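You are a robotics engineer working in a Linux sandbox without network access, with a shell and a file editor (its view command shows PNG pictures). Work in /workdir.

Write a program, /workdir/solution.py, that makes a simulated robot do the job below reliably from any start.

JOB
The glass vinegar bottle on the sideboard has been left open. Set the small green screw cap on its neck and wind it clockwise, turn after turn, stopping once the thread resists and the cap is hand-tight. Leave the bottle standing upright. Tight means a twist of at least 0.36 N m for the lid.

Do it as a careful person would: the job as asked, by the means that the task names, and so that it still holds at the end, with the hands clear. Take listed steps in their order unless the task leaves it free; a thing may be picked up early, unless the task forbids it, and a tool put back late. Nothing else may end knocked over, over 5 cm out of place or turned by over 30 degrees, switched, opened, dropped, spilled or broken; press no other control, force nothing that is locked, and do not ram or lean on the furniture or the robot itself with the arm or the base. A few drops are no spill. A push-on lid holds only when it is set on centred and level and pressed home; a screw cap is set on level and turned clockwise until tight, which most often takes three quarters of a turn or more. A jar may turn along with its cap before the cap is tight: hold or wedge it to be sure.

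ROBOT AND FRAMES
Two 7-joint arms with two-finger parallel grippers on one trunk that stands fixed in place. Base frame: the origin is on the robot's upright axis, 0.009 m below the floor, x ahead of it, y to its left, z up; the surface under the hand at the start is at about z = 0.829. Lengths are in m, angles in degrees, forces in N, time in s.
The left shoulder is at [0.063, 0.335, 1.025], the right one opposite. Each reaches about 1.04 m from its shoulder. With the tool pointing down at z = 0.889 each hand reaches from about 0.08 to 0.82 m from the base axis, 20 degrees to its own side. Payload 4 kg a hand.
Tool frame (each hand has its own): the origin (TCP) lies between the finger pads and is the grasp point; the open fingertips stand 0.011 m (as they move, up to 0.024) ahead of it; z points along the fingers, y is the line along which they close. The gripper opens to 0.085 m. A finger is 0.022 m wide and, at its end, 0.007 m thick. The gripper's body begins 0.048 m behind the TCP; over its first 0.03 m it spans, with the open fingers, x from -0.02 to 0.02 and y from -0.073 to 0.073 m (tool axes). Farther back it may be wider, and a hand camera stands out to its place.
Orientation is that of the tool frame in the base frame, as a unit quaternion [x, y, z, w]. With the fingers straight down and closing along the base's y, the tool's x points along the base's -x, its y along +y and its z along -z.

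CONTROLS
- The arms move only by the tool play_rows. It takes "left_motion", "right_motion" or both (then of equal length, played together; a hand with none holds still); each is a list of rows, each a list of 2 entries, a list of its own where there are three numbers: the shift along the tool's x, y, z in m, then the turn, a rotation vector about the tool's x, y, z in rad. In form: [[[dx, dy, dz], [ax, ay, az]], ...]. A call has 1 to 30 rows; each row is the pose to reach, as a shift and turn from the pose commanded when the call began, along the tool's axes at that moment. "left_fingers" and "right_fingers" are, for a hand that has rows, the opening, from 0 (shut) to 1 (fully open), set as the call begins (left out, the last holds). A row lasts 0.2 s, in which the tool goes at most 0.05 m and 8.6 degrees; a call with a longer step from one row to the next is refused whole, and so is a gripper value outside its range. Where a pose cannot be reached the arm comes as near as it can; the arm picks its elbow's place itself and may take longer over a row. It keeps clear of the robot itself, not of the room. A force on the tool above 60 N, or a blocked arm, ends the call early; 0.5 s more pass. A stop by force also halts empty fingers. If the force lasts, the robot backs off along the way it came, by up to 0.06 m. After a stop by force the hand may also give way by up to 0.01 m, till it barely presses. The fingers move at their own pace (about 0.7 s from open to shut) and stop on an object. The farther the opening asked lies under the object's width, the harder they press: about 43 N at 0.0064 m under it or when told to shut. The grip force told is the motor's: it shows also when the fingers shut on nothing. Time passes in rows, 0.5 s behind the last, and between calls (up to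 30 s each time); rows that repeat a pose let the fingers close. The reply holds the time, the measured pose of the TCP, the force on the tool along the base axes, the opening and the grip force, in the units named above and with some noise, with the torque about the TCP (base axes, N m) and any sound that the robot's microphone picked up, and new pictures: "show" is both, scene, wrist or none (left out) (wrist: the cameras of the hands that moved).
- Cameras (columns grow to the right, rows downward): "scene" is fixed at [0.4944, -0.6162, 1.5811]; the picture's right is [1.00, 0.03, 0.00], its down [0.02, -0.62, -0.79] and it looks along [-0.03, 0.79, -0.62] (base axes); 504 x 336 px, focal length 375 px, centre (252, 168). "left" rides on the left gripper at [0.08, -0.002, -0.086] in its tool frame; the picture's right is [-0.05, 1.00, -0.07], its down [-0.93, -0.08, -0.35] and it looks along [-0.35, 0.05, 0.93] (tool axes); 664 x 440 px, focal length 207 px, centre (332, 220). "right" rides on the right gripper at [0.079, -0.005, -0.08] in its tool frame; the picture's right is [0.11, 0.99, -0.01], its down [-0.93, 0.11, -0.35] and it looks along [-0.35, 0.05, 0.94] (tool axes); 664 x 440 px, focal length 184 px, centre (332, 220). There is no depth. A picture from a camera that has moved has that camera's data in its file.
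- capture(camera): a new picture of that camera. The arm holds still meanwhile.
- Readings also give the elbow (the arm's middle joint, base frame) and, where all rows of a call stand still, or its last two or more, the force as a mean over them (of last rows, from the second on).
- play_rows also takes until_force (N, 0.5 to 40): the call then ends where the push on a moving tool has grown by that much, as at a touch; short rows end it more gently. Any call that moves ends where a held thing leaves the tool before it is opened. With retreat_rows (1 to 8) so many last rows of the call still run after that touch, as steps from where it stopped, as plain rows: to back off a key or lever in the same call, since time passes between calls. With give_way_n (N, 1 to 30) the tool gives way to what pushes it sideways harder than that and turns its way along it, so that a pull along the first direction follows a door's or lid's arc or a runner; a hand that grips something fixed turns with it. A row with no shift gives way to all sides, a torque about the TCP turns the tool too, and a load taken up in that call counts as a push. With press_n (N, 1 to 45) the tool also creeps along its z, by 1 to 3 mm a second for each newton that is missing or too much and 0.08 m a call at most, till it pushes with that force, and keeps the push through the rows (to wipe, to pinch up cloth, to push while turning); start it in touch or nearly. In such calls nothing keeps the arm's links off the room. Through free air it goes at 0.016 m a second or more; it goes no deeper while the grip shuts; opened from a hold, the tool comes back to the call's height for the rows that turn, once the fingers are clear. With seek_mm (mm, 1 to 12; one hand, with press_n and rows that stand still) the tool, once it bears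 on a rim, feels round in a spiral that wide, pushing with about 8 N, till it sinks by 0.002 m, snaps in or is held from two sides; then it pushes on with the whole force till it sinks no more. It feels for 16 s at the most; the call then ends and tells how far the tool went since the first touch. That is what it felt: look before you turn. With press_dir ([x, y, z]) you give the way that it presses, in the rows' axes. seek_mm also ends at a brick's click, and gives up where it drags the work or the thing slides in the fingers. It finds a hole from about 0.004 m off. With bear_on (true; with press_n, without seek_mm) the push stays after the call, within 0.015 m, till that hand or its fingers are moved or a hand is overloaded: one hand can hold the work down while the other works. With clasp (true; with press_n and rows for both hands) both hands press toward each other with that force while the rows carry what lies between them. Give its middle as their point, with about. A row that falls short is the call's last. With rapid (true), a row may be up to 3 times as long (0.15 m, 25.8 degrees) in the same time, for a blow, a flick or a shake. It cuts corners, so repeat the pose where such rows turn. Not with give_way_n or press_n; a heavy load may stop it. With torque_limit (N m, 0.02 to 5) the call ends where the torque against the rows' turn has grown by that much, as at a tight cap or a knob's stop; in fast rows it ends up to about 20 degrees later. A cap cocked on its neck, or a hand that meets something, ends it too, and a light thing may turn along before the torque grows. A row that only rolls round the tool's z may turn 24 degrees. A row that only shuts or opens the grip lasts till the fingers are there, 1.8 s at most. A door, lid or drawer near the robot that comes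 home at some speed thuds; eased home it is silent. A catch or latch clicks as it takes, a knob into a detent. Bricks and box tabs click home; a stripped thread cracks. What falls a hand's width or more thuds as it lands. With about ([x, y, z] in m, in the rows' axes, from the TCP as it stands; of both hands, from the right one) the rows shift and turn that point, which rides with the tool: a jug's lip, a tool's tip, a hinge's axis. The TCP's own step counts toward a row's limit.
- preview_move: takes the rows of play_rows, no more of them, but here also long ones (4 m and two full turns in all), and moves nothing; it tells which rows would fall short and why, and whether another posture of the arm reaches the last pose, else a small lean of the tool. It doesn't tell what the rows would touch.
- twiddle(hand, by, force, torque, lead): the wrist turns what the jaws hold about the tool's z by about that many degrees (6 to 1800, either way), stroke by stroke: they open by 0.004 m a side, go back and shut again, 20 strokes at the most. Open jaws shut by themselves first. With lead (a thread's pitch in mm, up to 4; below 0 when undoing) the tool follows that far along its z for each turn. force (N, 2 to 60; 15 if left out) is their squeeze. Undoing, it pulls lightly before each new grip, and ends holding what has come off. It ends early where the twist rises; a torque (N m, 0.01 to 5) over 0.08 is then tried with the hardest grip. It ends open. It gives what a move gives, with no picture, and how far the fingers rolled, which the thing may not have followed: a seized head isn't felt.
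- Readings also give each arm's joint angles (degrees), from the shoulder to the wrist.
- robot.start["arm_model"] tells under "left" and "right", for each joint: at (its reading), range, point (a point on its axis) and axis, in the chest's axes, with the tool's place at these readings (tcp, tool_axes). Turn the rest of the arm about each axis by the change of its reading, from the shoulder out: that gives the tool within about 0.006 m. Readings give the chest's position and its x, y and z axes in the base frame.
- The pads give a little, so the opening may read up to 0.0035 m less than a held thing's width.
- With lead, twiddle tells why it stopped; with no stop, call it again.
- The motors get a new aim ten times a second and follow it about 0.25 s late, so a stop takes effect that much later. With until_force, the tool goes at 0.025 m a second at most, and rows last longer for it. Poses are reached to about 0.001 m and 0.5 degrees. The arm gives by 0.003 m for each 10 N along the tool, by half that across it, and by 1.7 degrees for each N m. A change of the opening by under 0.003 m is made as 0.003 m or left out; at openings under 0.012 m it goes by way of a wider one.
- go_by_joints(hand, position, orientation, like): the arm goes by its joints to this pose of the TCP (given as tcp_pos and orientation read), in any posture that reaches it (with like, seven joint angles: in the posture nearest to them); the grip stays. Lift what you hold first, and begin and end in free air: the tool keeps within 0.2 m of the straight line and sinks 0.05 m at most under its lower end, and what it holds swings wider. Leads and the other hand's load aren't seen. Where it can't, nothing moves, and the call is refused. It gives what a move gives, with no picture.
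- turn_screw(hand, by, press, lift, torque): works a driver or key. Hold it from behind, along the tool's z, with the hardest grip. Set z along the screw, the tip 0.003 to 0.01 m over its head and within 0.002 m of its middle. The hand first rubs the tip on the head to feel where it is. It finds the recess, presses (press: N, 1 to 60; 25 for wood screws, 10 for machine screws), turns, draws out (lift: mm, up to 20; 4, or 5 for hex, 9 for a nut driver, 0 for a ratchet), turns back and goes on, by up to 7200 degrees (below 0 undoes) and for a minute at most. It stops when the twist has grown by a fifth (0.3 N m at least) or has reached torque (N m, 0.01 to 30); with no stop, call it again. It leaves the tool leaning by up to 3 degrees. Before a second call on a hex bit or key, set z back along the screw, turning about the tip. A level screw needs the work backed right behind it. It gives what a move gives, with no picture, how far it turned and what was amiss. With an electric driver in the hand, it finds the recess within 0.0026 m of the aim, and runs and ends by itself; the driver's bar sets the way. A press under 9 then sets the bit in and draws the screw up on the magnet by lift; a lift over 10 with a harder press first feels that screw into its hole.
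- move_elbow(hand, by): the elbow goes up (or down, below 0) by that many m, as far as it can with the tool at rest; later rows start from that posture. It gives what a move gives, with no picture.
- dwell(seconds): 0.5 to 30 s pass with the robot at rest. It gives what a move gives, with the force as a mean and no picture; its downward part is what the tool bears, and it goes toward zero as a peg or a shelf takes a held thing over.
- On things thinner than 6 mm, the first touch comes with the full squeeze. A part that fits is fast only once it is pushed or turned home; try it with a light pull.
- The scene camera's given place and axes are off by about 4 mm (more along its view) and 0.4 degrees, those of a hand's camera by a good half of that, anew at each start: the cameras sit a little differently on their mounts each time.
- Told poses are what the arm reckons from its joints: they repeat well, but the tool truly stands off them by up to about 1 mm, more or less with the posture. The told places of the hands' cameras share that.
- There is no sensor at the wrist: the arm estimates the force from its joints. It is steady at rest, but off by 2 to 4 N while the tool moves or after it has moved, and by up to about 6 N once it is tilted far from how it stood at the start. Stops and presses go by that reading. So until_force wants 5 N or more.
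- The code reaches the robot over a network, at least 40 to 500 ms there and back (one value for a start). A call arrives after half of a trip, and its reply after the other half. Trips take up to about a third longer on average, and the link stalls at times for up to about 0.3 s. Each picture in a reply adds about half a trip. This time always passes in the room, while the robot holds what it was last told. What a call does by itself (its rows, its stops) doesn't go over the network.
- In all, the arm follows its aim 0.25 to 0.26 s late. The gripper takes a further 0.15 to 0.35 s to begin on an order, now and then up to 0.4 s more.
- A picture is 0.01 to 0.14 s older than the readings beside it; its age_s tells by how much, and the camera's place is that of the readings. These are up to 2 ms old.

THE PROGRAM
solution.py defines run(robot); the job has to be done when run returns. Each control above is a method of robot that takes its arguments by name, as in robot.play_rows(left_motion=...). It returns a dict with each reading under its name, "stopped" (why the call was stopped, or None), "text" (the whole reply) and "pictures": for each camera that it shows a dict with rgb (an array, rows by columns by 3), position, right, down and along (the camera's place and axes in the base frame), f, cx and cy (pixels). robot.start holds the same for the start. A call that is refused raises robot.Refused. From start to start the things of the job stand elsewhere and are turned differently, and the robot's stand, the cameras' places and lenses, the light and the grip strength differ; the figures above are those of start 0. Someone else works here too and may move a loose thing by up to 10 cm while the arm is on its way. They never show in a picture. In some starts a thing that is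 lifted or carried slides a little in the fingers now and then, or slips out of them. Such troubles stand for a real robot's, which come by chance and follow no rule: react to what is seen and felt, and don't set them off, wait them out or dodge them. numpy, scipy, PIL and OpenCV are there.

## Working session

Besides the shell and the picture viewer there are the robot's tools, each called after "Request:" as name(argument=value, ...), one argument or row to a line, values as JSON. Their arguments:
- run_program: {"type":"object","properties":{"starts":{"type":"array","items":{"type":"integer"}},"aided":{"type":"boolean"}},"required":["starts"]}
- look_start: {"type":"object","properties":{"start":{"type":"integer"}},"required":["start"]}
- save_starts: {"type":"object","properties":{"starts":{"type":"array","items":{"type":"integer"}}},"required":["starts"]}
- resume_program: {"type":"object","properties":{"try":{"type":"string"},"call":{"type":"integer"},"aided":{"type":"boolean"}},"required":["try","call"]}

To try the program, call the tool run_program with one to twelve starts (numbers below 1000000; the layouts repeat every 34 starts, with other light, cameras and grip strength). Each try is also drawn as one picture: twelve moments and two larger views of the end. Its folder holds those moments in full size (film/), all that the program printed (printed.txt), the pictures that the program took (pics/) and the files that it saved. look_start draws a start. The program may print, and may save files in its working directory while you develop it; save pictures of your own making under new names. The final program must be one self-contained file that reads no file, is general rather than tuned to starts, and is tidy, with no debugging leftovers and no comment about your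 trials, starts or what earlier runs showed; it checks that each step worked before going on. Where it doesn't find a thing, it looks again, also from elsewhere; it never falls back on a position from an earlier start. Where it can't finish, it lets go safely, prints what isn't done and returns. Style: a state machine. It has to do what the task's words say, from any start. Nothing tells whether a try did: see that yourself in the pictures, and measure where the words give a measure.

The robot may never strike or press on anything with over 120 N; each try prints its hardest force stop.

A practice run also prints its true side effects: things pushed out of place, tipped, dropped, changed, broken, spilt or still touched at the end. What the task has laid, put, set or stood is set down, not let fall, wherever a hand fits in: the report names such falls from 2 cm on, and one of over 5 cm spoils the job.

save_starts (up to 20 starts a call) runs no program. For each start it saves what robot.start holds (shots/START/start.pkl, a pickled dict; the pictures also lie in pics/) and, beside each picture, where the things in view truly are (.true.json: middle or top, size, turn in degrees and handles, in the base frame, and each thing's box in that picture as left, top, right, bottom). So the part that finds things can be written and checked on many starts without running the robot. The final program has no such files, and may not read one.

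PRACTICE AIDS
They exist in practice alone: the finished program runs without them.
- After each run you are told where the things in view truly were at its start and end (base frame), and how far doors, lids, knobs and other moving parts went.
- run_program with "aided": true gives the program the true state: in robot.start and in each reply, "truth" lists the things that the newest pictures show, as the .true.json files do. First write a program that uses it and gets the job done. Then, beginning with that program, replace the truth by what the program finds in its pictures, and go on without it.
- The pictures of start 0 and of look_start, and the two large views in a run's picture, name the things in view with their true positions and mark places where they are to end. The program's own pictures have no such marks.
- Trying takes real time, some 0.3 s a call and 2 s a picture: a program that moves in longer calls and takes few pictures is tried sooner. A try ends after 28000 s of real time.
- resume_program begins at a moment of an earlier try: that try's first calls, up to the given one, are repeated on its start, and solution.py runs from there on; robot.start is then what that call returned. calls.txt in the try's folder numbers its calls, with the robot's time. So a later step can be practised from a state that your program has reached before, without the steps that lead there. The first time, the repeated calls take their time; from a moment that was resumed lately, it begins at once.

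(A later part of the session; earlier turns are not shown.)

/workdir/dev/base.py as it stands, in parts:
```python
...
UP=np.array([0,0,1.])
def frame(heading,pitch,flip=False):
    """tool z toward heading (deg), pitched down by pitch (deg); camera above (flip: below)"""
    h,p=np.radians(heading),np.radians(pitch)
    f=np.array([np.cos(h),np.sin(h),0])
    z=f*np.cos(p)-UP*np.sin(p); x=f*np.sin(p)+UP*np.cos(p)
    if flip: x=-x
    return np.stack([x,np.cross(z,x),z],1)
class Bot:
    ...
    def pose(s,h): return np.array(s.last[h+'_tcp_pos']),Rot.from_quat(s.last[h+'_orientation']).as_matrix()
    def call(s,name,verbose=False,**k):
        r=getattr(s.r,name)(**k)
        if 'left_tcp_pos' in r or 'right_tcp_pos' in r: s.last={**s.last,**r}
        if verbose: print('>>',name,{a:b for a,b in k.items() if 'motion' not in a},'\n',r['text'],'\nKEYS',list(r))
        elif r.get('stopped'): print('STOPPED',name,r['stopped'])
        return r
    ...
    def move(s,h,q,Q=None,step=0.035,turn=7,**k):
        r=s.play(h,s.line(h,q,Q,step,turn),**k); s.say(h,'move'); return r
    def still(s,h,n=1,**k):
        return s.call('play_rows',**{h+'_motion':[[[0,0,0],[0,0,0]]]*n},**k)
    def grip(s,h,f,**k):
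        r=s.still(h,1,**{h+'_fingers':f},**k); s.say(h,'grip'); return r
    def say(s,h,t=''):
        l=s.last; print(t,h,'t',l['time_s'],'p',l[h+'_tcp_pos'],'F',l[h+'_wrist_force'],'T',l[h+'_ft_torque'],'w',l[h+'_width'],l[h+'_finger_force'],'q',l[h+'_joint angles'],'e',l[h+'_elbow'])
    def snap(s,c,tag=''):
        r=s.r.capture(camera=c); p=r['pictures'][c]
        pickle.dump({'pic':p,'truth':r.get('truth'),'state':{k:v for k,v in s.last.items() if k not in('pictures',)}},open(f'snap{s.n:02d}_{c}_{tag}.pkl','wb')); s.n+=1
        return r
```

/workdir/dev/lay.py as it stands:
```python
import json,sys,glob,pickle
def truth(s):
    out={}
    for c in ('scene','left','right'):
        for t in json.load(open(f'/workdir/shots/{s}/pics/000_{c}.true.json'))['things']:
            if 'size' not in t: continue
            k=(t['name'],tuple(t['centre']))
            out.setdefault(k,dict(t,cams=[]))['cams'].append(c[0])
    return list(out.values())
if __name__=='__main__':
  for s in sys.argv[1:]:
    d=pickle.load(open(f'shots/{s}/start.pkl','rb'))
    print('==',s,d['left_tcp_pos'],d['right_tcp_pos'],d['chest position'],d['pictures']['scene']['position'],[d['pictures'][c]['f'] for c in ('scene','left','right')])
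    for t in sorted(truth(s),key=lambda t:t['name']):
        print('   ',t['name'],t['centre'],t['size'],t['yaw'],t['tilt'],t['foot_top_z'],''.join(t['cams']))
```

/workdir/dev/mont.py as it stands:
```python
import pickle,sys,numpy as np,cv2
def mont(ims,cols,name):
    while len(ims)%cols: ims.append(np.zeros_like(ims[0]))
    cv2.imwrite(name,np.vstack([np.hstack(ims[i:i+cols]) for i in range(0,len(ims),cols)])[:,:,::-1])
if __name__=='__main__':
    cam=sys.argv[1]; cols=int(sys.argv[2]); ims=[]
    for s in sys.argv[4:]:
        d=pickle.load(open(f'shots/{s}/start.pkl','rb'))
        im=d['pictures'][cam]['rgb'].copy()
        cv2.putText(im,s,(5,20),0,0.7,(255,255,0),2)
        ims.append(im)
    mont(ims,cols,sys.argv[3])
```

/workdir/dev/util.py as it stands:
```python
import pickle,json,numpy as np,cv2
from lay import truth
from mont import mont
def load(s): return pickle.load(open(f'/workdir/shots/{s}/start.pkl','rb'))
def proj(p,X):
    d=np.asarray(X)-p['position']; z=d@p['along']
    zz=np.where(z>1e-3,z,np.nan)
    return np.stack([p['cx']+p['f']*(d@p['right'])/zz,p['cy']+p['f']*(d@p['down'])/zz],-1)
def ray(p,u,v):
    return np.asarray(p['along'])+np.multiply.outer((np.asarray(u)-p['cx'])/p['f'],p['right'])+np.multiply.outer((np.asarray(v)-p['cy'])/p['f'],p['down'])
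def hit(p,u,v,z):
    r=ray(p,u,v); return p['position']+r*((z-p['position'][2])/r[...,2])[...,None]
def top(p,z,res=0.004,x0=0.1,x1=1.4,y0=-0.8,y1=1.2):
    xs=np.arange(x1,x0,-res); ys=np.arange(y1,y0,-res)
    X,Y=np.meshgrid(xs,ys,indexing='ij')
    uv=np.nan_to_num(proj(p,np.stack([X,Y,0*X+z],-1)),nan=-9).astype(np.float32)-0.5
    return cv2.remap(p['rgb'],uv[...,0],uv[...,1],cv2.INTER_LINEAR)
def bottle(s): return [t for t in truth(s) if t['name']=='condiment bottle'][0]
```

View /workdir/dev/m1.png

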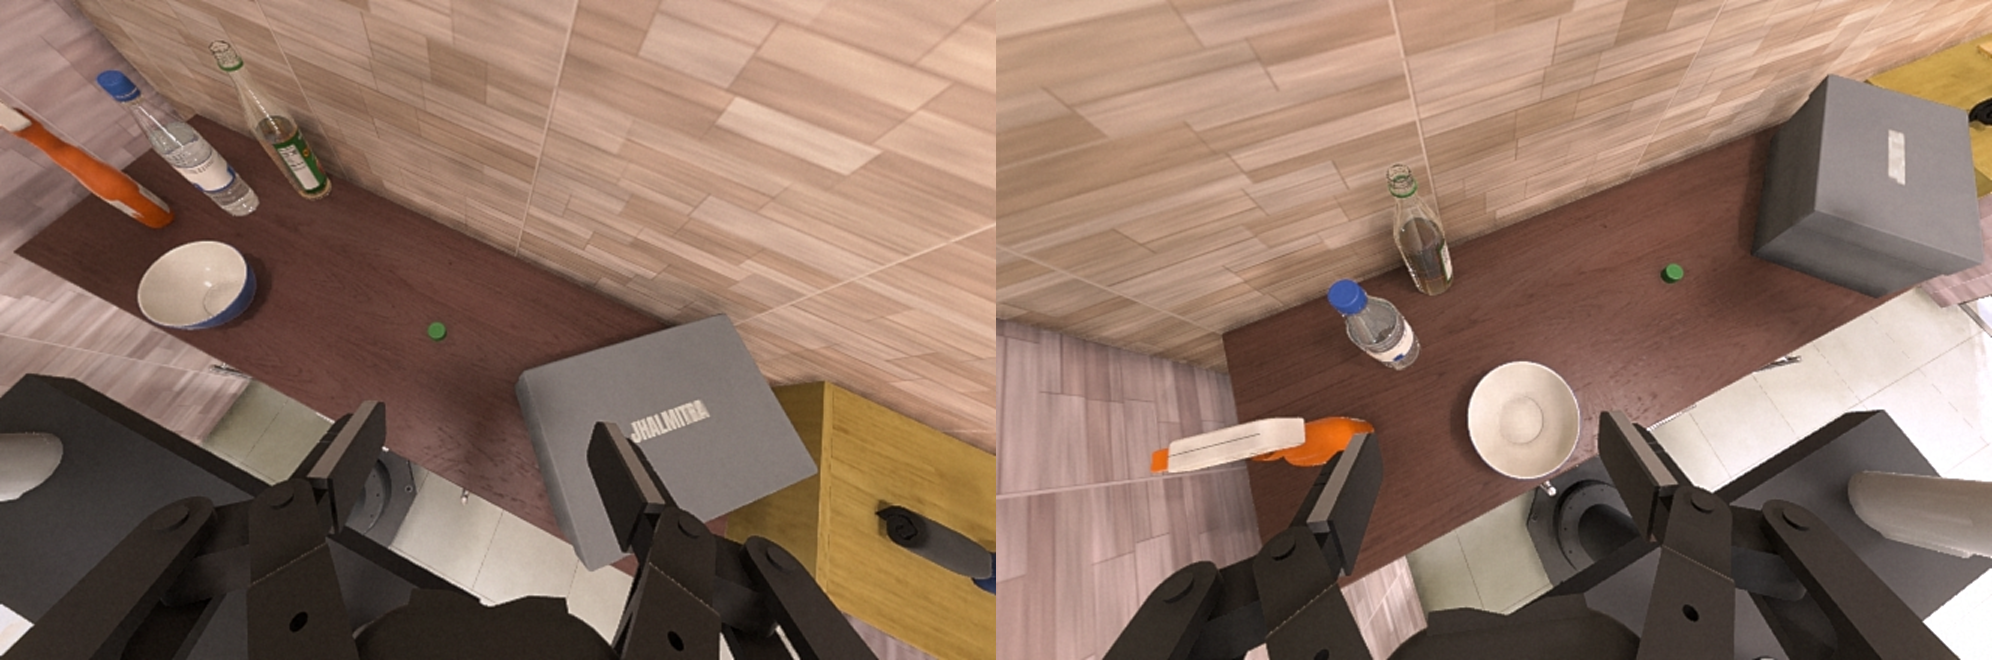

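View /workdir/runs/004_start0/film.png

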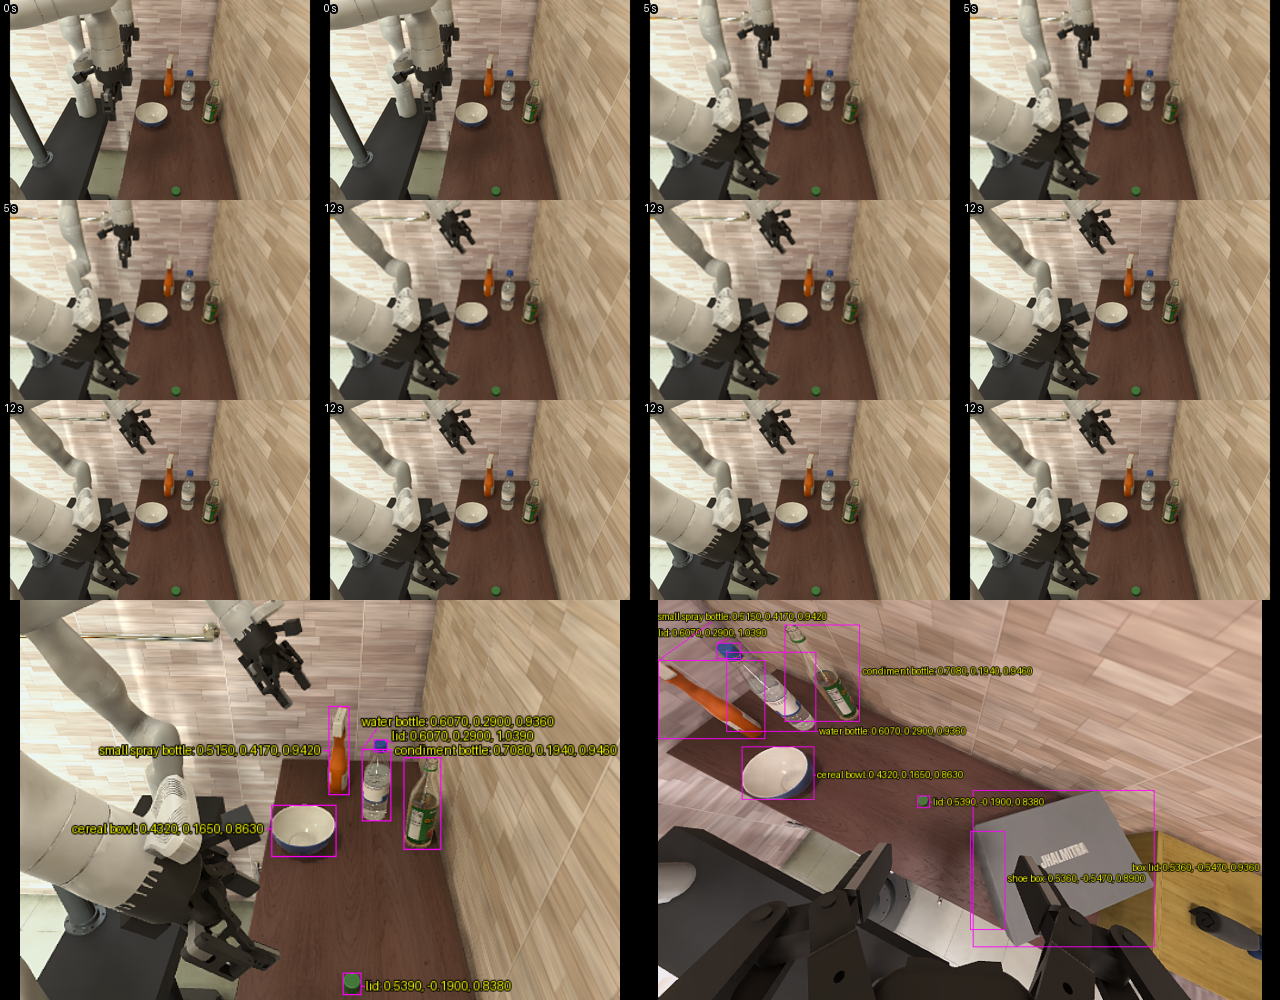

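```bash
cd /workdir; cat >> dev/base.py <<'E'
def find(r,name,h=None):
    for t in r['truth']:
        if t['name']==name and (h is None or abs(t['size'][2]-h)<0.002): return t
def roll(b,h,deg):
    n=int(np.ceil(abs(deg)/20))
    r=b.call('play_rows',**{h+'_motion':[[[0,0,0],[0,0,np.radians(deg)*i/n]] for i in range(1,n+1)]}); b.say(h,'roll')
E
cat > dev/exp2.py <<'E'
def run(robot):
    b=Bot(robot)
    bot=find(robot.start,'condiment bottle'); cap=find(robot.start,'lid',0.018)
    z0=bot['foot_top_z'][0]; B=np.array(bot['centre'][:2]+[z0]); C=np.array(cap['centre'][:2]+[z0])
    b.move('right',[0.36,-0.5,1.22]); b.move('left',[0.42,0.2,1.22])
    roll(b,'left',-170); roll(b,'right',170)
    b.move('right',[0.40,-0.55,1.2],frame(-20,70))
    Rc=frame(-45,55)
    G=C+UP*0.019
    b.move('left',G-Rc[:,2]*0.15+UP*0.15,Rc); b.snap('left','capfar')
    b.move('left',G-Rc[:,2]*0.07,Rc,fingers=0.65); b.snap('left','capnear')
    b.move('left',G,Rc,step=0.01); b.snap('left','capat')
    b.grip('left',0.0,verbose=True); b.snap('left','capgrip')
    b.move('left',G+UP*0.03,step=0.01); r=b.snap('left','caplift'); print(find(r,'lid',0.018))
    b.move('left',G+UP*0.30); 
    R2=frame(10,55)
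    b.move('left',B+UP*0.30+[-0.08,0.03,0],R2); b.snap('left','overneck')
    Rb=frame(35,20); H=B+UP*0.10
    b.move('right',H-Rb[:,2]*0.25+UP*0.15,Rb); b.snap('right','botfar')
    b.move('right',H-Rb[:,2]*0.16,Rb); b.snap('right','botnear')
    b.move('right',H-Rb[:,2]*0.07,Rb); b.snap('right','botnear')
    b.move('right',H-Rb[:,2]*0.003,Rb,step=0.01); b.snap('right','botat')
    b.grip('right',0.0); r=b.snap('right','botgrip'); print(r['truth']); r=b.snap('left','overneck'); print(r['truth']); b.snap('scene')
E
cat dev/base.py dev/exp2.py > solution.py
cat > dev/snaps.py <<'E'
import sys,glob
from util import *
fs=sorted(sum([glob.glob(a) for a in sys.argv[3:]],[])); k=float(sys.argv[2]); ims=[]
for f in fs:
    im=pickle.load(open(f,'rb'))['pic']['rgb'] if f.endswith('pkl') else cv2.imread(f)[:,:,::-1]
    im=cv2.resize(im,(int(664*k),int(440*k)),interpolation=cv2.INTER_CUBIC); cv2.putText(im,f.split('/')[-1],(5,15),0,0.5,(255,255,0),1); ims.append(im)
mont(ims,int(sys.argv[1]),'/workdir/dev/m1.png')
E
```

```text
(no output)
```

Request:
run_program(
  starts=[0],
  aided=true,
)

```text
start 0: the program ran to its end; ended at 50 s after 30 calls; force stops 0; side effects: pantry vinegar bottle is still touched; pantry vinegar bottle/cap is still touched; picture: runs/005_start0/film.png
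truly, at the start (base frame, m): condiment bottle middle [0.708, 0.194, 0.946], turned 53.0 degrees; lid middle [0.607, 0.29, 1.039], turned 95.0 degrees; cereal bowl middle [0.432, 0.165, 0.863], turned 131.0 degrees; small spray bottle trigger middle [0.521, 0.447, 1.01], turned to -0.0 degrees (shut 0.0, open 20.0); lid middle [0.539, -0.19, 0.838], turned 90.0 degrees; water bottle middle [0.607, 0.29, 0.936], turned 95.0 degrees; small spray bottle middle [0.515, 0.417, 0.942], turned -100.0 degrees
truly, at the end (base frame, m): condiment bottle middle [0.708, 0.194, 0.946], turned 53.0 degrees; lid middle [0.625, 0.224, 1.111], turned 144.0 degrees; lid middle [0.607, 0.29, 1.039], turned 95.0 degrees; water bottle middle [0.607, 0.29, 0.936], turned 95.0 degrees; small spray bottle trigger middle [0.521, 0.447, 1.01], turned to -0.0 degrees (shut 0.0, open 20.0); cereal bowl middle [0.432, 0.165, 0.863], turned 131.0 degrees; small spray bottle middle [0.515, 0.417, 0.942], turned -100.0 degrees
truly, parts that move: small spray bottle trigger turns from 0 (shut) to 20 (open) degrees: -0 at the start, -0 to -0 on the way, -0 at the end; top sideboard drawer slides from 0 (shut) to 308 (open) mm: 0 at the start, 0 to 0 on the way, 0 at the end
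ht t 46.9 p [0.7047, 0.1927, 0.9304] F [-2.3, -1.6, 0.5] T [-0.04, 0.12, 0.26] w 0.0851 0.2 q [74.3, 71.2, 66.9, 88.1, -152.9, 38.3, 98.9] e [0.1768, 0.0531, 1.1549]
grip right t 49.1 p [0.7048, 0.1919, 0.9306] F [-2.5, -3.6, 0.7] T [-0.1, 0.15, 0.11] w 0.0641 42.9 q [74.4, 71.2, 67.0, 88.1, -152.9, 38.2, 98.9] e [0.1768, 0.0531, 1.1549]
[{'name': 'condiment bottle', 'centre': [0.708, 0.194, 0.946], 'size': [0.066, 0.066, 0.233], 'yaw': 53.0, 'tilt': 0, 'foot_top_z': [0.829, 1.063]}, {'name': 'lid', 'centre': [0.625, 0.224, 1.111], 'size': [0.032, 0.032, 0.018], 'yaw': 144.0, 'tilt': 0, 'foot_top_z': [1.102, 1.12]}, {'name': 'lid', 'centre': [0.607, 0.29, 1.039], 'size': [0.032, 0.032, 0.013], 'yaw': 95.0, 'tilt': 0, 'foot_top_z': [1.033, 1.046]}, {'name': 'water bottle', 'centre': [0.607, 0.29, 0.936], 'size': [0.064, 0.064, 0.213], 'yaw': 95.0, 'tilt': 0, 'foot_top_z': [0.829, 1.042]}, {'name': 'small spray bottle trigger', 'centre': [0.521, 0.447, 1.01], 'handles': [[0.522, 0.454, 1.004]], 'moves': 'turns', 'axis': [-0.98, 0.18, 0.0], 'pivot': [0.52, 0.443, 1.032], 'now': -0.0, 'shut_open': [0.0, 20.0]}, {'name': 'cereal bowl', 'centre': [0.432, 0.165, 0.863], 'size': [0.15, 0.148, 0.068], 'yaw': 131.0, 'tilt': 0, 'foot_top_z': [0.829, 0.897]}, {'name': 'small spray bottle', 'centre': [0.515, 0.417, 0.942], 'size': [0.099, 0.052, 0.225], 'yaw': -100.0, 'tilt': 0, 'foot_top_z': [0.829, 1.054]}]
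[{'name': 'condiment bottle', 'centre': [0.708, 0.194, 0.946], 'size': [0.066, 0.066, 0.233], 'yaw': 53.0, 'tilt': 0, 'foot_top_z': [0.829, 1.063]}, {'name': 'lid', 'centre': [0.625, 0.224, 1.111], 'size': [0.032, 0.032, 0.018], 'yaw': 144.0, 'tilt': 0, 'foot_top_z': [1.102, 1.12]}, {'name': 'lid', 'centre': [0.607, 0.29, 1.039], 'size': [0.032, 0.032, 0.013], 'yaw': 95.0, 'tilt': 0, 'foot_top_z': [1.033, 1.046]}, {'name': 'water bottle', 'centre': [0.607, 0.29, 0.936], 'size': [0.064, 0.064, 0.213], 'yaw': 95.0, 'tilt': 0, 'foot_top_z': [0.829, 1.042]}, {'name': 'small spray bottle trigger', 'centre': [0.521, 0.447, 1.01], 'handles': [[0.522, 0.454, 1.004]], 'moves': 'turns', 'axis': [-0.98, 0.18, 0.0], 'pivot': [0.52, 0.443, 1.032], 'now': -0.0, 'shut_open': [0.0, 20.0]}, {'name': 'cereal bowl', 'centre': [0.432, 0.165, 0.863], 'size': [0.15, 0.148, 0.068], 'yaw': 131.0, 'tilt': 0, 'foot_top_z': [0.829, 0.897]}, {'name': 'small spray bottle', 'centre': [0.515, 0.417, 0.942], 'size': [0.099, 0.052, 0.225], 'yaw': -100.0, 'tilt': 0, 'foot_top_z': [0.829, 1.054]}]
```

```bash
cd /workdir; grep -E "^(move|roll|grip|STOP)" runs/005_start0/printed.txt; cd dev; python3 snaps.py 3 1 '../runs/005_start0/snap0[1-7]*.pkl' '../runs/005_start0/snap1[01]*.pkl'
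```

```text
move right t 4.2 p [0.36, -0.5004, 1.2194] F [-1.0, -1.3, -0.9] T [-0.01, -0.23, -0.03] w 0.0851 0.0 q [91.9, -29.3, 75.2, 69.9, 31.1, 114.6, 175.5] e [0.0771, -0.53, 1.3952]
move left t 6.2 p [0.4202, 0.1989, 1.2208] F [0.1, 1.3, -1.1] T [-0.16, 0.15, 0.12] w 0.0851 0.1 q [22.4, 11.3, 3.5, 61.5, -0.7, 107.2, 160.8] e [0.1389, 0.303, 1.4371]
roll left t 9.9 p [0.42, 0.1988, 1.2207] F [-0.5, 0.7, -0.9] T [-0.04, 0.16, 0.06] w 0.0851 0.2 q [42.9, 11.8, 32.4, 62.3, -6.7, 107.6, -3.5] e [0.13, 0.2739, 1.4361]
roll right t 13.2 p [0.3595, -0.4996, 1.2202] F [-2.1, -0.7, 1.3] T [0.02, -0.24, -0.03] w 0.0851 0.0 q [97.6, -8.3, 119.4, 69.7, 7.5, 106.3, 33.9] e [0.0822, -0.383, 1.4419]
move right t 15.1 p [0.4003, -0.5506, 1.2005] F [-2.2, -1.9, -1.7] T [0.1, -0.19, 0.11] w 0.0851 0.0 q [86.2, 4.4, 132.6, 84.3, -12.1, 80.3, 26.4] e [0.0779, -0.295, 1.444]
move left t 18.5 p [0.479, -0.1284, 1.1205] F [0.8, 0.4, -1.4] T [-0.03, -0.04, 0.02] w 0.0851 0.0 q [60.2, 18.5, 16.9, 81.3, -6.7, 45.9, 2.3] e [0.1323, 0.2161, 1.423]
move left t 21.6 p [0.5101, -0.1616, 0.9052] F [0.5, -0.8, -0.9] T [-0.02, 0.09, 0.07] w 0.0553 0.1 q [53.7, 36.5, 8.5, 94.5, -12.0, 14.5, 7.2] e [0.213, 0.1308, 1.363]
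move left t 24.2 p [0.5386, -0.1898, 0.8515] F [-2.7, 2.1, 6.2] T [0.16, 0.14, 0.13] w 0.0556 1.0 q [52.0, 45.4, 6.6, 87.9, -12.4, 12.0, 7.5] e [0.2488, 0.0971, 1.3201]
grip left t 26.8 p [0.5392, -0.1918, 0.8546] F [-1.7, 0.5, 7.8] T [0.16, -0.02, 0.05] w 0.0311 42.5 q [52.0, 45.3, 6.7, 87.5, -12.3, 12.6, 7.6] e [0.2488, 0.0971, 1.3201]
move left t 28.4 p [0.5387, -0.1879, 0.8711] F [0.0, -0.2, 0.0] T [0.04, 0.01, 0.06] w 0.0311 42.2 q [52.0, 43.6, 7.1, 87.0, -11.9, 15.2, 7.4] e [0.2428, 0.1041, 1.3291]
move left t 30.9 p [0.5383, -0.1895, 1.1478] F [0.0, 0.0, -1.2] T [-0.07, 0.12, 0.01] w 0.0311 42.9 q [55.3, 31.1, 15.0, 56.2, -9.3, 59.1, 2.7] e [0.1889, 0.153, 1.3839]
move left t 34.2 p [0.6259, 0.2245, 1.1279] F [0.4, -0.8, -0.4] T [0.08, 0.11, 0.06] w 0.0311 42.4 q [49.1, 16.1, 40.6, 86.0, 3.2, 49.0, -24.3] e [0.144, 0.243, 1.4281]
move right t 39.6 p [0.5174, 0.059, 1.166] F [-3.8, 0.7, -1.7] T [0.16, -0.19, -0.21] w 0.0851 0.1 q [112.2, 35.3, 101.0, 118.2, -115.6, 36.1, 91.5] e [-0.022, -0.0949, 1.3652]
move right t 42.9 p [0.5831, 0.1084, 0.9836] F [-1.9, 0.2, -1.1] T [0.07, 0.1, 0.15] w 0.0851 0.1 q [88.2, 60.1, 75.1, 117.9, -152.1, 51.6, 107.1] e [0.0821, 0.037, 1.2291]
move right t 44.5 p [0.6553, 0.156, 0.9523] F [-1.8, 0.6, -1.4] T [0.04, 0.07, 0.05] w 0.0851 0.0 q [80.2, 66.5, 69.7, 101.3, -153.3, 43.8, 102.8] e [0.1349, 0.0511, 1.187]
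move right t 46.9 p [0.7047, 0.1927, 0.9304] F [-2.3, -1.6, 0.5] T [-0.04, 0.12, 0.26] w 0.0851 0.2 q [74.3, 71.2, 66.9, 88.1, -152.9, 38.3, 98.9] e [0.1768, 0.0531, 1.1549]
grip right t 49.1 p [0.7048, 0.1919, 0.9306] F [-2.5, -3.6, 0.7] T [-0.1, 0.15, 0.11] w 0.0641 42.9 q [74.4, 71.2, 67.0, 88.1, -152.9, 38.2, 98.9] e [0.1768, 0.0531, 1.1549]
```

View /workdir/dev/m1.png

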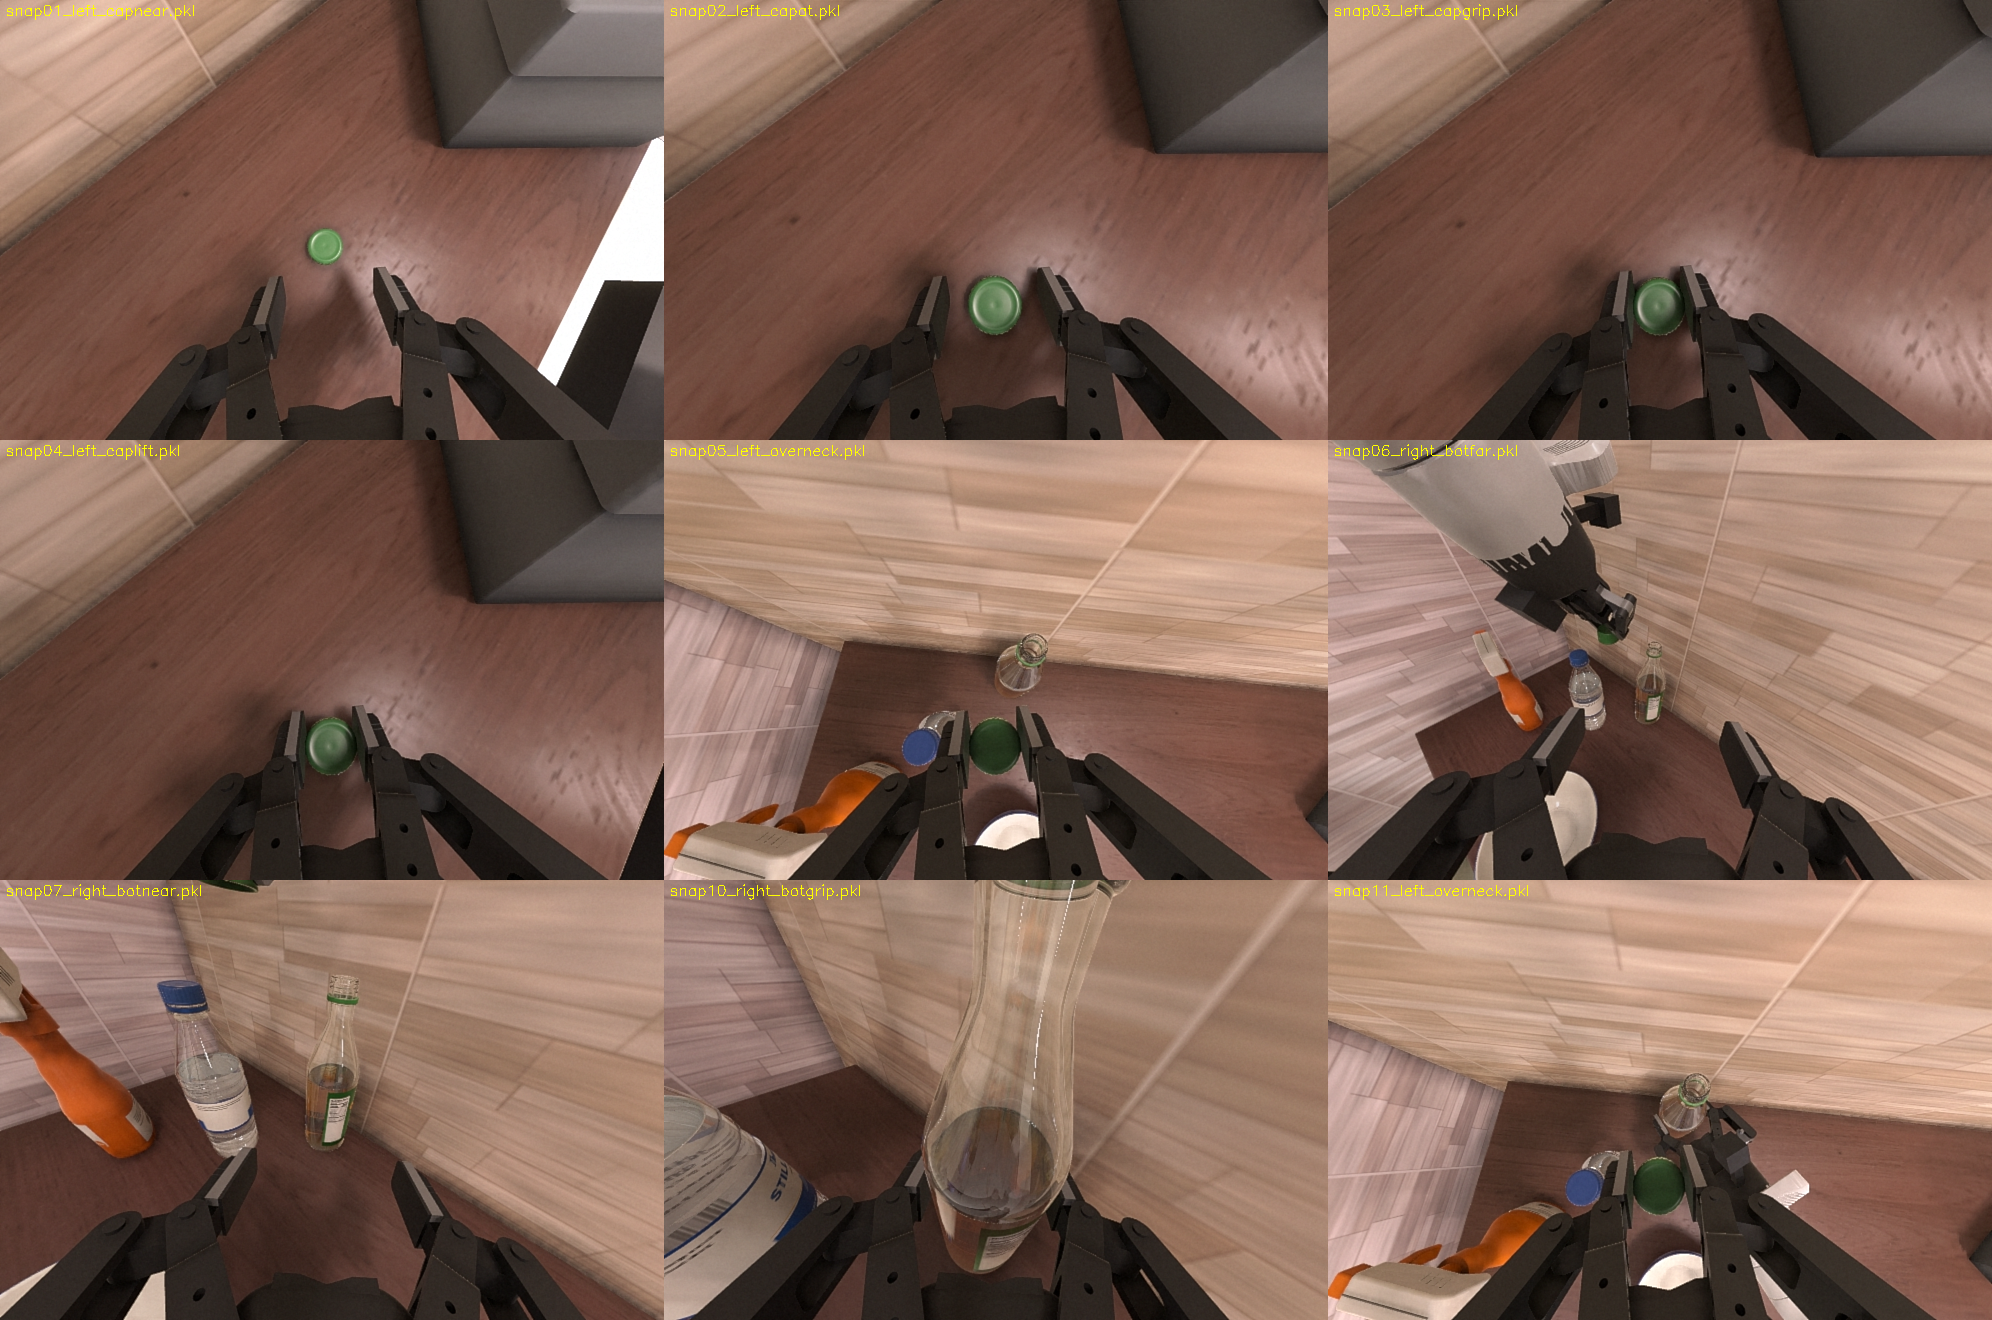

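```bash
cd /workdir; cat > dev/exp3.py <<'E'
def turn(b,h,axis_pt,deg,step=6,verbose=False,**k):
    p,R=b.pose(h); n=int(np.ceil(abs(deg)/step))
    a=R.T@UP
    about=R.T@(np.array([axis_pt[0],axis_pt[1],p[2]])-p)
    if 'press_n' in k: k['press_dir']=(-a).tolist()
    r=b.call('play_rows',verbose=verbose,**{h+'_motion':[[[0,0,0],(a*np.radians(deg)*i/n).tolist()] for i in range(1,n+1)]},about=about.tolist(),**k)
    p,R=b.pose(h); b.say(h,'turn %.1f'%np.degrees(np.arctan2(R[1,2],R[0,2]))); return r
def run(robot):
    b=Bot(robot); b.call('dwell',seconds=1,verbose=True)
    r=b.snap('left')
    bot=find(r,'condiment bottle'); cap=find(r,'lid',0.018)
    z0=bot['foot_top_z'][0]; B=np.array(bot['centre'][:2]+[z0]); p,R=b.pose('left')
    off=R.T@(np.array(cap['centre'])-p); print('off',off)
    R=frame(20,55)
    b.move('left',B+UP*(0.233+0.009+0.012)-R@off,R); b.move('left',B+UP*(0.233+0.009+0.012)-R@off,R);print(find(b.snap('left','above'),'lid',0.018))
    b.move('left',B+UP*(0.233+0.009-0.022)-R@off,R,step=0.002,until_force=6,verbose=True); print(find(b.snap('left','on'),'lid',0.018))
    b.call('dwell',seconds=2,verbose=True)
    for i in range(5):
        turn(b,'left',B,-20,press_n=6,torque_limit=0.5,verbose=(i==0)); b.call('dwell',seconds=1); b.say('left','dwell');b.say('right','dwell')
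        print(find(b.snap('left','turn'),'lid',0.018))
    b.grip('left',0.55); print(find(b.snap('left','open'),'lid',0.018)); b.call('dwell',seconds=2); b.say('left','dwell');b.say('right','dwell')
E
cat dev/base.py dev/exp3.py > solution.py
```

```text
(no output)
```

Request:
resume_program(
  try="005_start0",
  call=30,
  aided=true,
)

```text
start 0: the program ran to its end; ended at 82 s after 26 calls; force stops 0; side effects: pantry vinegar bottle is still touched; picture: runs/006_start0/film.png
truly, at the start (base frame, m): condiment bottle middle [0.708, 0.194, 0.946], turned 53.0 degrees; lid middle [0.607, 0.29, 1.039], turned 95.0 degrees; cereal bowl middle [0.432, 0.165, 0.863], turned 131.0 degrees; small spray bottle trigger middle [0.521, 0.447, 1.01], turned to -0.0 degrees (shut 0.0, open 20.0); lid middle [0.539, -0.19, 0.838], turned 90.0 degrees; water bottle middle [0.607, 0.29, 0.936], turned 95.0 degrees; small spray bottle middle [0.515, 0.417, 0.942], turned -100.0 degrees
truly, at the end (base frame, m): condiment bottle middle [0.707, 0.194, 0.946], turned 53.0 degrees; lid middle [0.707, 0.194, 1.059], turned 56.0 degrees; water bottle middle [0.607, 0.29, 0.936], turned 95.0 degrees; lid middle [0.607, 0.29, 1.039], turned 95.0 degrees; cereal bowl middle [0.432, 0.165, 0.863], turned 131.0 degrees; small spray bottle middle [0.515, 0.417, 0.942], turned -100.0 degrees
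truly, parts that move: small spray bottle trigger turns from 0 (shut) to 20 (open) degrees: -0 at the start, -0 to -0 on the way, -0 at the end; top sideboard drawer slides from 0 (shut) to 308 (open) mm: 0 at the start, 0 to 0 on the way, 0 at the end
-0.02, 0.1] w 0.0311 42.8 q [2.5, 28.8, 0.2, 73.4, -26.9, 51.4, 49.6] e [0.263, 0.327, 1.3939]
dwell right t 70.4 p [0.7048, 0.1914, 0.9307] F [-3.9, -1.2, 0.4] T [0.01, 0.03, -0.1] w 0.0641 42.3 q [74.3, 71.1, 66.9, 88.1, -152.8, 38.3, 98.8] e [0.1769, 0.053, 1.1559]
{'name': 'lid', 'centre': [0.708, 0.194, 1.059], 'size': [0.032, 0.032, 0.018], 'yaw': 94.0, 'tilt': 0, 'foot_top_z': [1.05, 1.068]}
turn -59.6 left t 72.1 p [0.7082, 0.1932, 1.0758] F [-0.9, 0.4, 5.1] T [-0.01, 0.04, 0.03] w 0.0311 42.9 q [-5.7, 36.1, -7.2, 61.3, -28.9, 66.5, 68.4] e [0.305, 0.3599, 1.3648]
dwell left t 73.8 p [0.7082, 0.1932, 1.0758] F [-1.2, 0.6, 5.2] T [-0.01, 0.04, 0.06] w 0.0311 43.1 q [-5.7, 36.0, -7.2, 61.4, -29.0, 66.4, 68.5] e [0.305, 0.3599, 1.3648]
dwell right t 73.8 p [0.7047, 0.1914, 0.9307] F [-3.5, -1.1, 0.5] T [-0.3, 0.48, -0.09] w 0.0641 42.3 q [74.3, 71.0, 66.8, 88.1, -152.7, 38.2, 98.7] e [0.177, 0.0522, 1.1561]
{'name': 'lid', 'centre': [0.708, 0.194, 1.059], 'size': [0.032, 0.032, 0.018], 'yaw': 73.0, 'tilt': 0, 'foot_top_z': [1.05, 1.068]}
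STOPPED play_rows stopped in row 4 (left hand): the torque grew by the amount asked; the commanded pose is now the measured one
turn -77.0 left t 75.8 p [0.7066, 0.194, 1.0756] F [-1.3, 0.2, -1.4] T [0.02, 0.14, 0.23] w 0.0311 43.0 q [-8.3, 44.6, -11.5, 46.1, -27.4, 82.2, 80.2] e [0.3509, 0.3781, 1.325]
dwell left t 77.5 p [0.7066, 0.1941, 1.0756] F [-2.2, -0.3, -0.9] T [-0.06, 0.13, 0.27] w 0.0311 42.9 q [-8.4, 44.6, -11.5, 46.1, -27.5, 82.2, 80.1] e [0.3509, 0.3781, 1.325]
dwell right t 77.5 p [0.7043, 0.1921, 0.9306] F [-2.4, -0.2, 1.4] T [-0.46, 0.57, 0.11] w 0.0641 42.1 q [74.5, 71.1, 67.0, 88.2, -152.8, 38.1, 98.9] e [0.1761, 0.0533, 1.1548]
{'name': 'lid', 'centre': [0.707, 0.195, 1.059], 'size': [0.032, 0.032, 0.018], 'yaw': 56.0, 'tilt': 0, 'foot_top_z': [1.05, 1.068]}
grip left t 79.0 p [0.7062, 0.1934, 1.0747] F [-4.3, -0.4, -1.7] T [-0.08, -0.14, 0.28] w 0.0468 0.0 q [-8.4, 44.3, -11.5, 46.9, -27.5, 81.6, 80.3] e [0.349, 0.3781, 1.3269]
{'name': 'lid', 'centre': [0.707, 0.194, 1.059], 'size': [0.032, 0.032, 0.018], 'yaw': 56.0, 'tilt': 0, 'foot_top_z': [1.05, 1.068]}
dwell left t 82.0 p [0.7062, 0.1936, 1.075] F [-4.0, -0.3, -1.6] T [-0.08, -0.14, 0.28] w 0.0468 0.0 q [-8.4, 44.3, -11.5, 46.9, -27.5, 81.6, 80.2] e [0.349, 0.3781, 1.3269]
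dwell right t 82.0 p [0.7044, 0.192, 0.9306] F [-0.7, 1.0, 0.4] T [-0.1, 0.27, 0.01] w 0.0641 42.5 q [74.4, 71.1, 66.9, 88.1, -152.7, 38.1, 98.8] e [0.176, 0.053, 1.1561]
```

```bash
cd /workdir; grep -vE "^( time_s|left_|right_|chest|KEYS)" runs/006_start0/printed.txt | sed 's/ q \[.*//' | cut -c1-260; sed -n 1,12p runs/006_start0/printed.txt
```

```text
>> dwell {'seconds': 1} 
off [-0.01066108 -0.00051734  0.01340834]
move left t 53.2 p [0.7093, 0.1946, 1.0992] F [-0.9, -0.5, -0.9] T [0.08, -0.23, 0.02] w 0.0311 42.2
move left t 54.1 p [0.7087, 0.1937, 1.1012] F [-0.7, -1.6, -0.4] T [0.1, -0.09, 0.11] w 0.0311 42.9
{'name': 'lid', 'centre': [0.708, 0.194, 1.085], 'size': [0.032, 0.032, 0.018], 'yaw': 153.0, 'tilt': 0, 'foot_top_z': [1.075, 1.094]}
>> play_rows {'until_force': 6} 
left joints allow a turn about the tool's z of: [230.0, -170.0]
stopped in row 11 (left hand): the force on the tool changed by as much as was asked; the commanded pose now lies on the row's line, as far along as the tool got 
move left t 57.2 p [0.7092, 0.1928, 1.088] F [-0.9, -0.6, 0.6] T [0.08, -0.14, 0.15] w 0.0311 42.7
{'name': 'lid', 'centre': [0.708, 0.193, 1.071], 'size': [0.032, 0.032, 0.018], 'yaw': 153.0, 'tilt': 0, 'foot_top_z': [1.062, 1.08]}
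>> dwell {'seconds': 2} 
>> play_rows {'about': [-0.0006515584589628834, -0.0013460332953961615, -0.0004512936319505071], 'press_n': 6, 'torque_limit': 0.5, 'press_dir': [-0.5716103042510337, 0.0015901621965440232, 0.8205236934167284]} 
left joints allow a turn about the tool's z of: [220.0, -200.0]
turn 0.2 left t 61.7 p [0.7086, 0.1928, 1.0816] F [-0.6, -0.5, -1.2] T [0.03, -0.07, -0.03] w 0.0311 42.7
dwell left t 63.4 p [0.7084, 0.193, 1.0827] F [-0.6, 0.3, -0.9] T [-0.04, -0.1, -0.07] w 0.0311 42.4
dwell right t 63.4 p [0.7049, 0.1915, 0.9307] F [-2.5, -2.4, 1.0] T [-0.04, 0.19, 0.13] w 0.0641 42.2
{'name': 'lid', 'centre': [0.708, 0.193, 1.066], 'size': [0.032, 0.032, 0.018], 'yaw': 134.0, 'tilt': 0, 'foot_top_z': [1.057, 1.075]}
turn -19.8 left t 65.2 p [0.7082, 0.1934, 1.0763] F [-0.3, 0.4, 4.8] T [0.03, 0.11, 0.1] w 0.0311 43.2
dwell left t 66.9 p [0.7086, 0.1934, 1.0763] F [-1.5, 0.3, 5.6] T [0.04, -0.08, 0.13] w 0.0311 42.6
dwell right t 66.9 p [0.7049, 0.1914, 0.9307] F [-1.4, -0.7, 0.4] T [-0.12, 0.24, -0.1] w 0.0641 42.5
{'name': 'lid', 'centre': [0.708, 0.194, 1.06], 'size': [0.032, 0.032, 0.018], 'yaw': 114.0, 'tilt': 0, 'foot_top_z': [1.051, 1.069]}
turn -39.7 left t 68.7 p [0.7083, 0.1932, 1.076] F [-0.6, 1.6, 5.3] T [-0.06, -0.07, 0.17] w 0.0311 42.7
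dwell left t 70.4 p [0.7084, 0.1933, 1.076] F [-0.2, 1.2, 5.4] T [-0.24, -0.02, 0.1] w 0.0311 42.8
dwell right t 70.4 p [0.7048, 0.1914, 0.9307] F [-3.9, -1.2, 0.4] T [0.01, 0.03, -0.1] w 0.0641 42.3
{'name': 'lid', 'centre': [0.708, 0.194, 1.059], 'size': [0.032, 0.032, 0.018], 'yaw': 94.0, 'tilt': 0, 'foot_top_z': [1.05, 1.068]}
turn -59.6 left t 72.1 p [0.7082, 0.1932, 1.0758] F [-0.9, 0.4, 5.1] T [-0.01, 0.04, 0.03] w 0.0311 42.9
dwell left t 73.8 p [0.7082, 0.1932, 1.0758] F [-1.2, 0.6, 5.2] T [-0.01, 0.04, 0.06] w 0.0311 43.1
dwell right t 73.8 p [0.7047, 0.1914, 0.9307] F [-3.5, -1.1, 0.5] T [-0.3, 0.48, -0.09] w 0.0641 42.3
{'name': 'lid', 'centre': [0.708, 0.194, 1.059], 'size': [0.032, 0.032, 0.018], 'yaw': 73.0, 'tilt': 0, 'foot_top_z': [1.05, 1.068]}
STOPPED play_rows stopped in row 4 (left hand): the torque grew by the amount asked; the commanded pose is now the measured one
turn -77.0 left t 75.8 p [0.7066, 0.194, 1.0756] F [-1.3, 0.2, -1.4] T [0.02, 0.14, 0.23] w 0.0311 43.0
dwell left t 77.5 p [0.7066, 0.1941, 1.0756] F [-2.2, -0.3, -0.9] T [-0.06, 0.13, 0.27] w 0.0311 42.9
dwell right t 77.5 p [0.7043, 0.1921, 0.9306] F [-2.4, -0.2, 1.4] T [-0.46, 0.57, 0.11] w 0.0641 42.1
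{'name': 'lid', 'centre': [0.707, 0.195, 1.059], 'size': [0.032, 0.032, 0.018], 'yaw': 56.0, 'tilt': 0, 'foot_top_z': [1.05, 1.068]}
grip left t 79.0 p [0.7062, 0.1934, 1.0747] F [-4.3, -0.4, -1.7] T [-0.08, -0.14, 0.28] w 0.0468 0.0
{'name': 'lid', 'centre': [0.707, 0.194, 1.059], 'size': [0.032, 0.032, 0.018], 'yaw': 56.0, 'tilt': 0, 'foot_top_z': [1.05, 1.068]}
dwell left t 82.0 p [0.7062, 0.1936, 1.075] F [-4.0, -0.3, -1.6] T [-0.08, -0.14, 0.28] w 0.0468 0.0
dwell right t 82.0 p [0.7044, 0.192, 0.9306] F [-0.7, 1.0, 0.4] T [-0.1, 0.27, 0.01] w 0.0641 42.5
>> dwell {'seconds': 1} 
 time_s: 51.6
left_tcp_pos: [0.6261, 0.2237, 1.1281]
left_orientation: [0.95, 0.085, 0.3, -0.026]
left_wrist_force: [0.4, -1.4, -1.5]
left_mean force: [0.31, -1.37, -1.48]
left_ft_torque: [0.17, -0.1, 0.0]
left_width: 0.0311
left_finger_force: 42.6
left_joint angles: [49.2, 16.1, 40.6, 86.0, 3.3, 49.0, -24.5]
left_elbow: [0.144, 0.243, 1.4281]
right_tcp_pos: [0.7049, 0.1918, 0.9308]
```

```bash
cd /workdir; python3 - <<'E'
s=open('dev/exp3.py').read()
open('dev/base.py','a').write(s[:s.index('def run')].replace("p,R=b.pose(h); b.say(h,'turn %.1f'%np.degrees(np.arctan2(R[1,2],R[0,2]))); return r","return r")+'''
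def hd(b,h):
    p,R=b.pose(h); return np.degrees(np.arctan2(R[0,1],-R[1,1]))
def meas(b,tag,n=4):
    L=[]
    for i in range(n):
        r=b.call('dwell',seconds=0.5); L.append(r['left_mean force']+r['left_ft_torque']+r['right_mean force']+r['right_ft_torque'])
    m=np.round(np.mean(L,0),2); print(tag,'hd %.1f'%hd(b,'left'),b.last['left_tcp_pos'],'w',b.last['left_width'],b.last['left_finger_force'],'LF',m[:3],'LT',m[3:6],'RF',m[6:9],'RT',m[9:],'Rhd %.1f'%hd(b,'right'))
def extra(r):
    x=[l for l in r['text'].split('\\n') if not l.startswith(('left_','right_','chest','time_s','left joints','right joints'))]
    if x: print('   ',x)
''')
E
cat > dev/exp4.py <<'E'
def run(robot):
    b=Bot(robot); B=np.array([0.7077,0.1937,0])
    for s in range(6):
        turn(b,'left',B,25-hd(b,'left')); meas(b,'open')
        b.still('left',left_fingers=0.0); meas(b,'shut')
        for i in range(3):
            extra(turn(b,'left',B,-25,step=4,press_n=4)); meas(b,'   turn')
        b.still('left',left_fingers=0.55); meas(b,'open')
        r=b.snap('left','s'); print(find(r,'lid',0.018),find(r,'condiment bottle')['yaw'])
E
cat dev/base.py dev/exp4.py > solution.py; tail -2 runs/006_start0/calls.txt
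```

```text
55 79.2 s capture
56 82.0 s dwell
```

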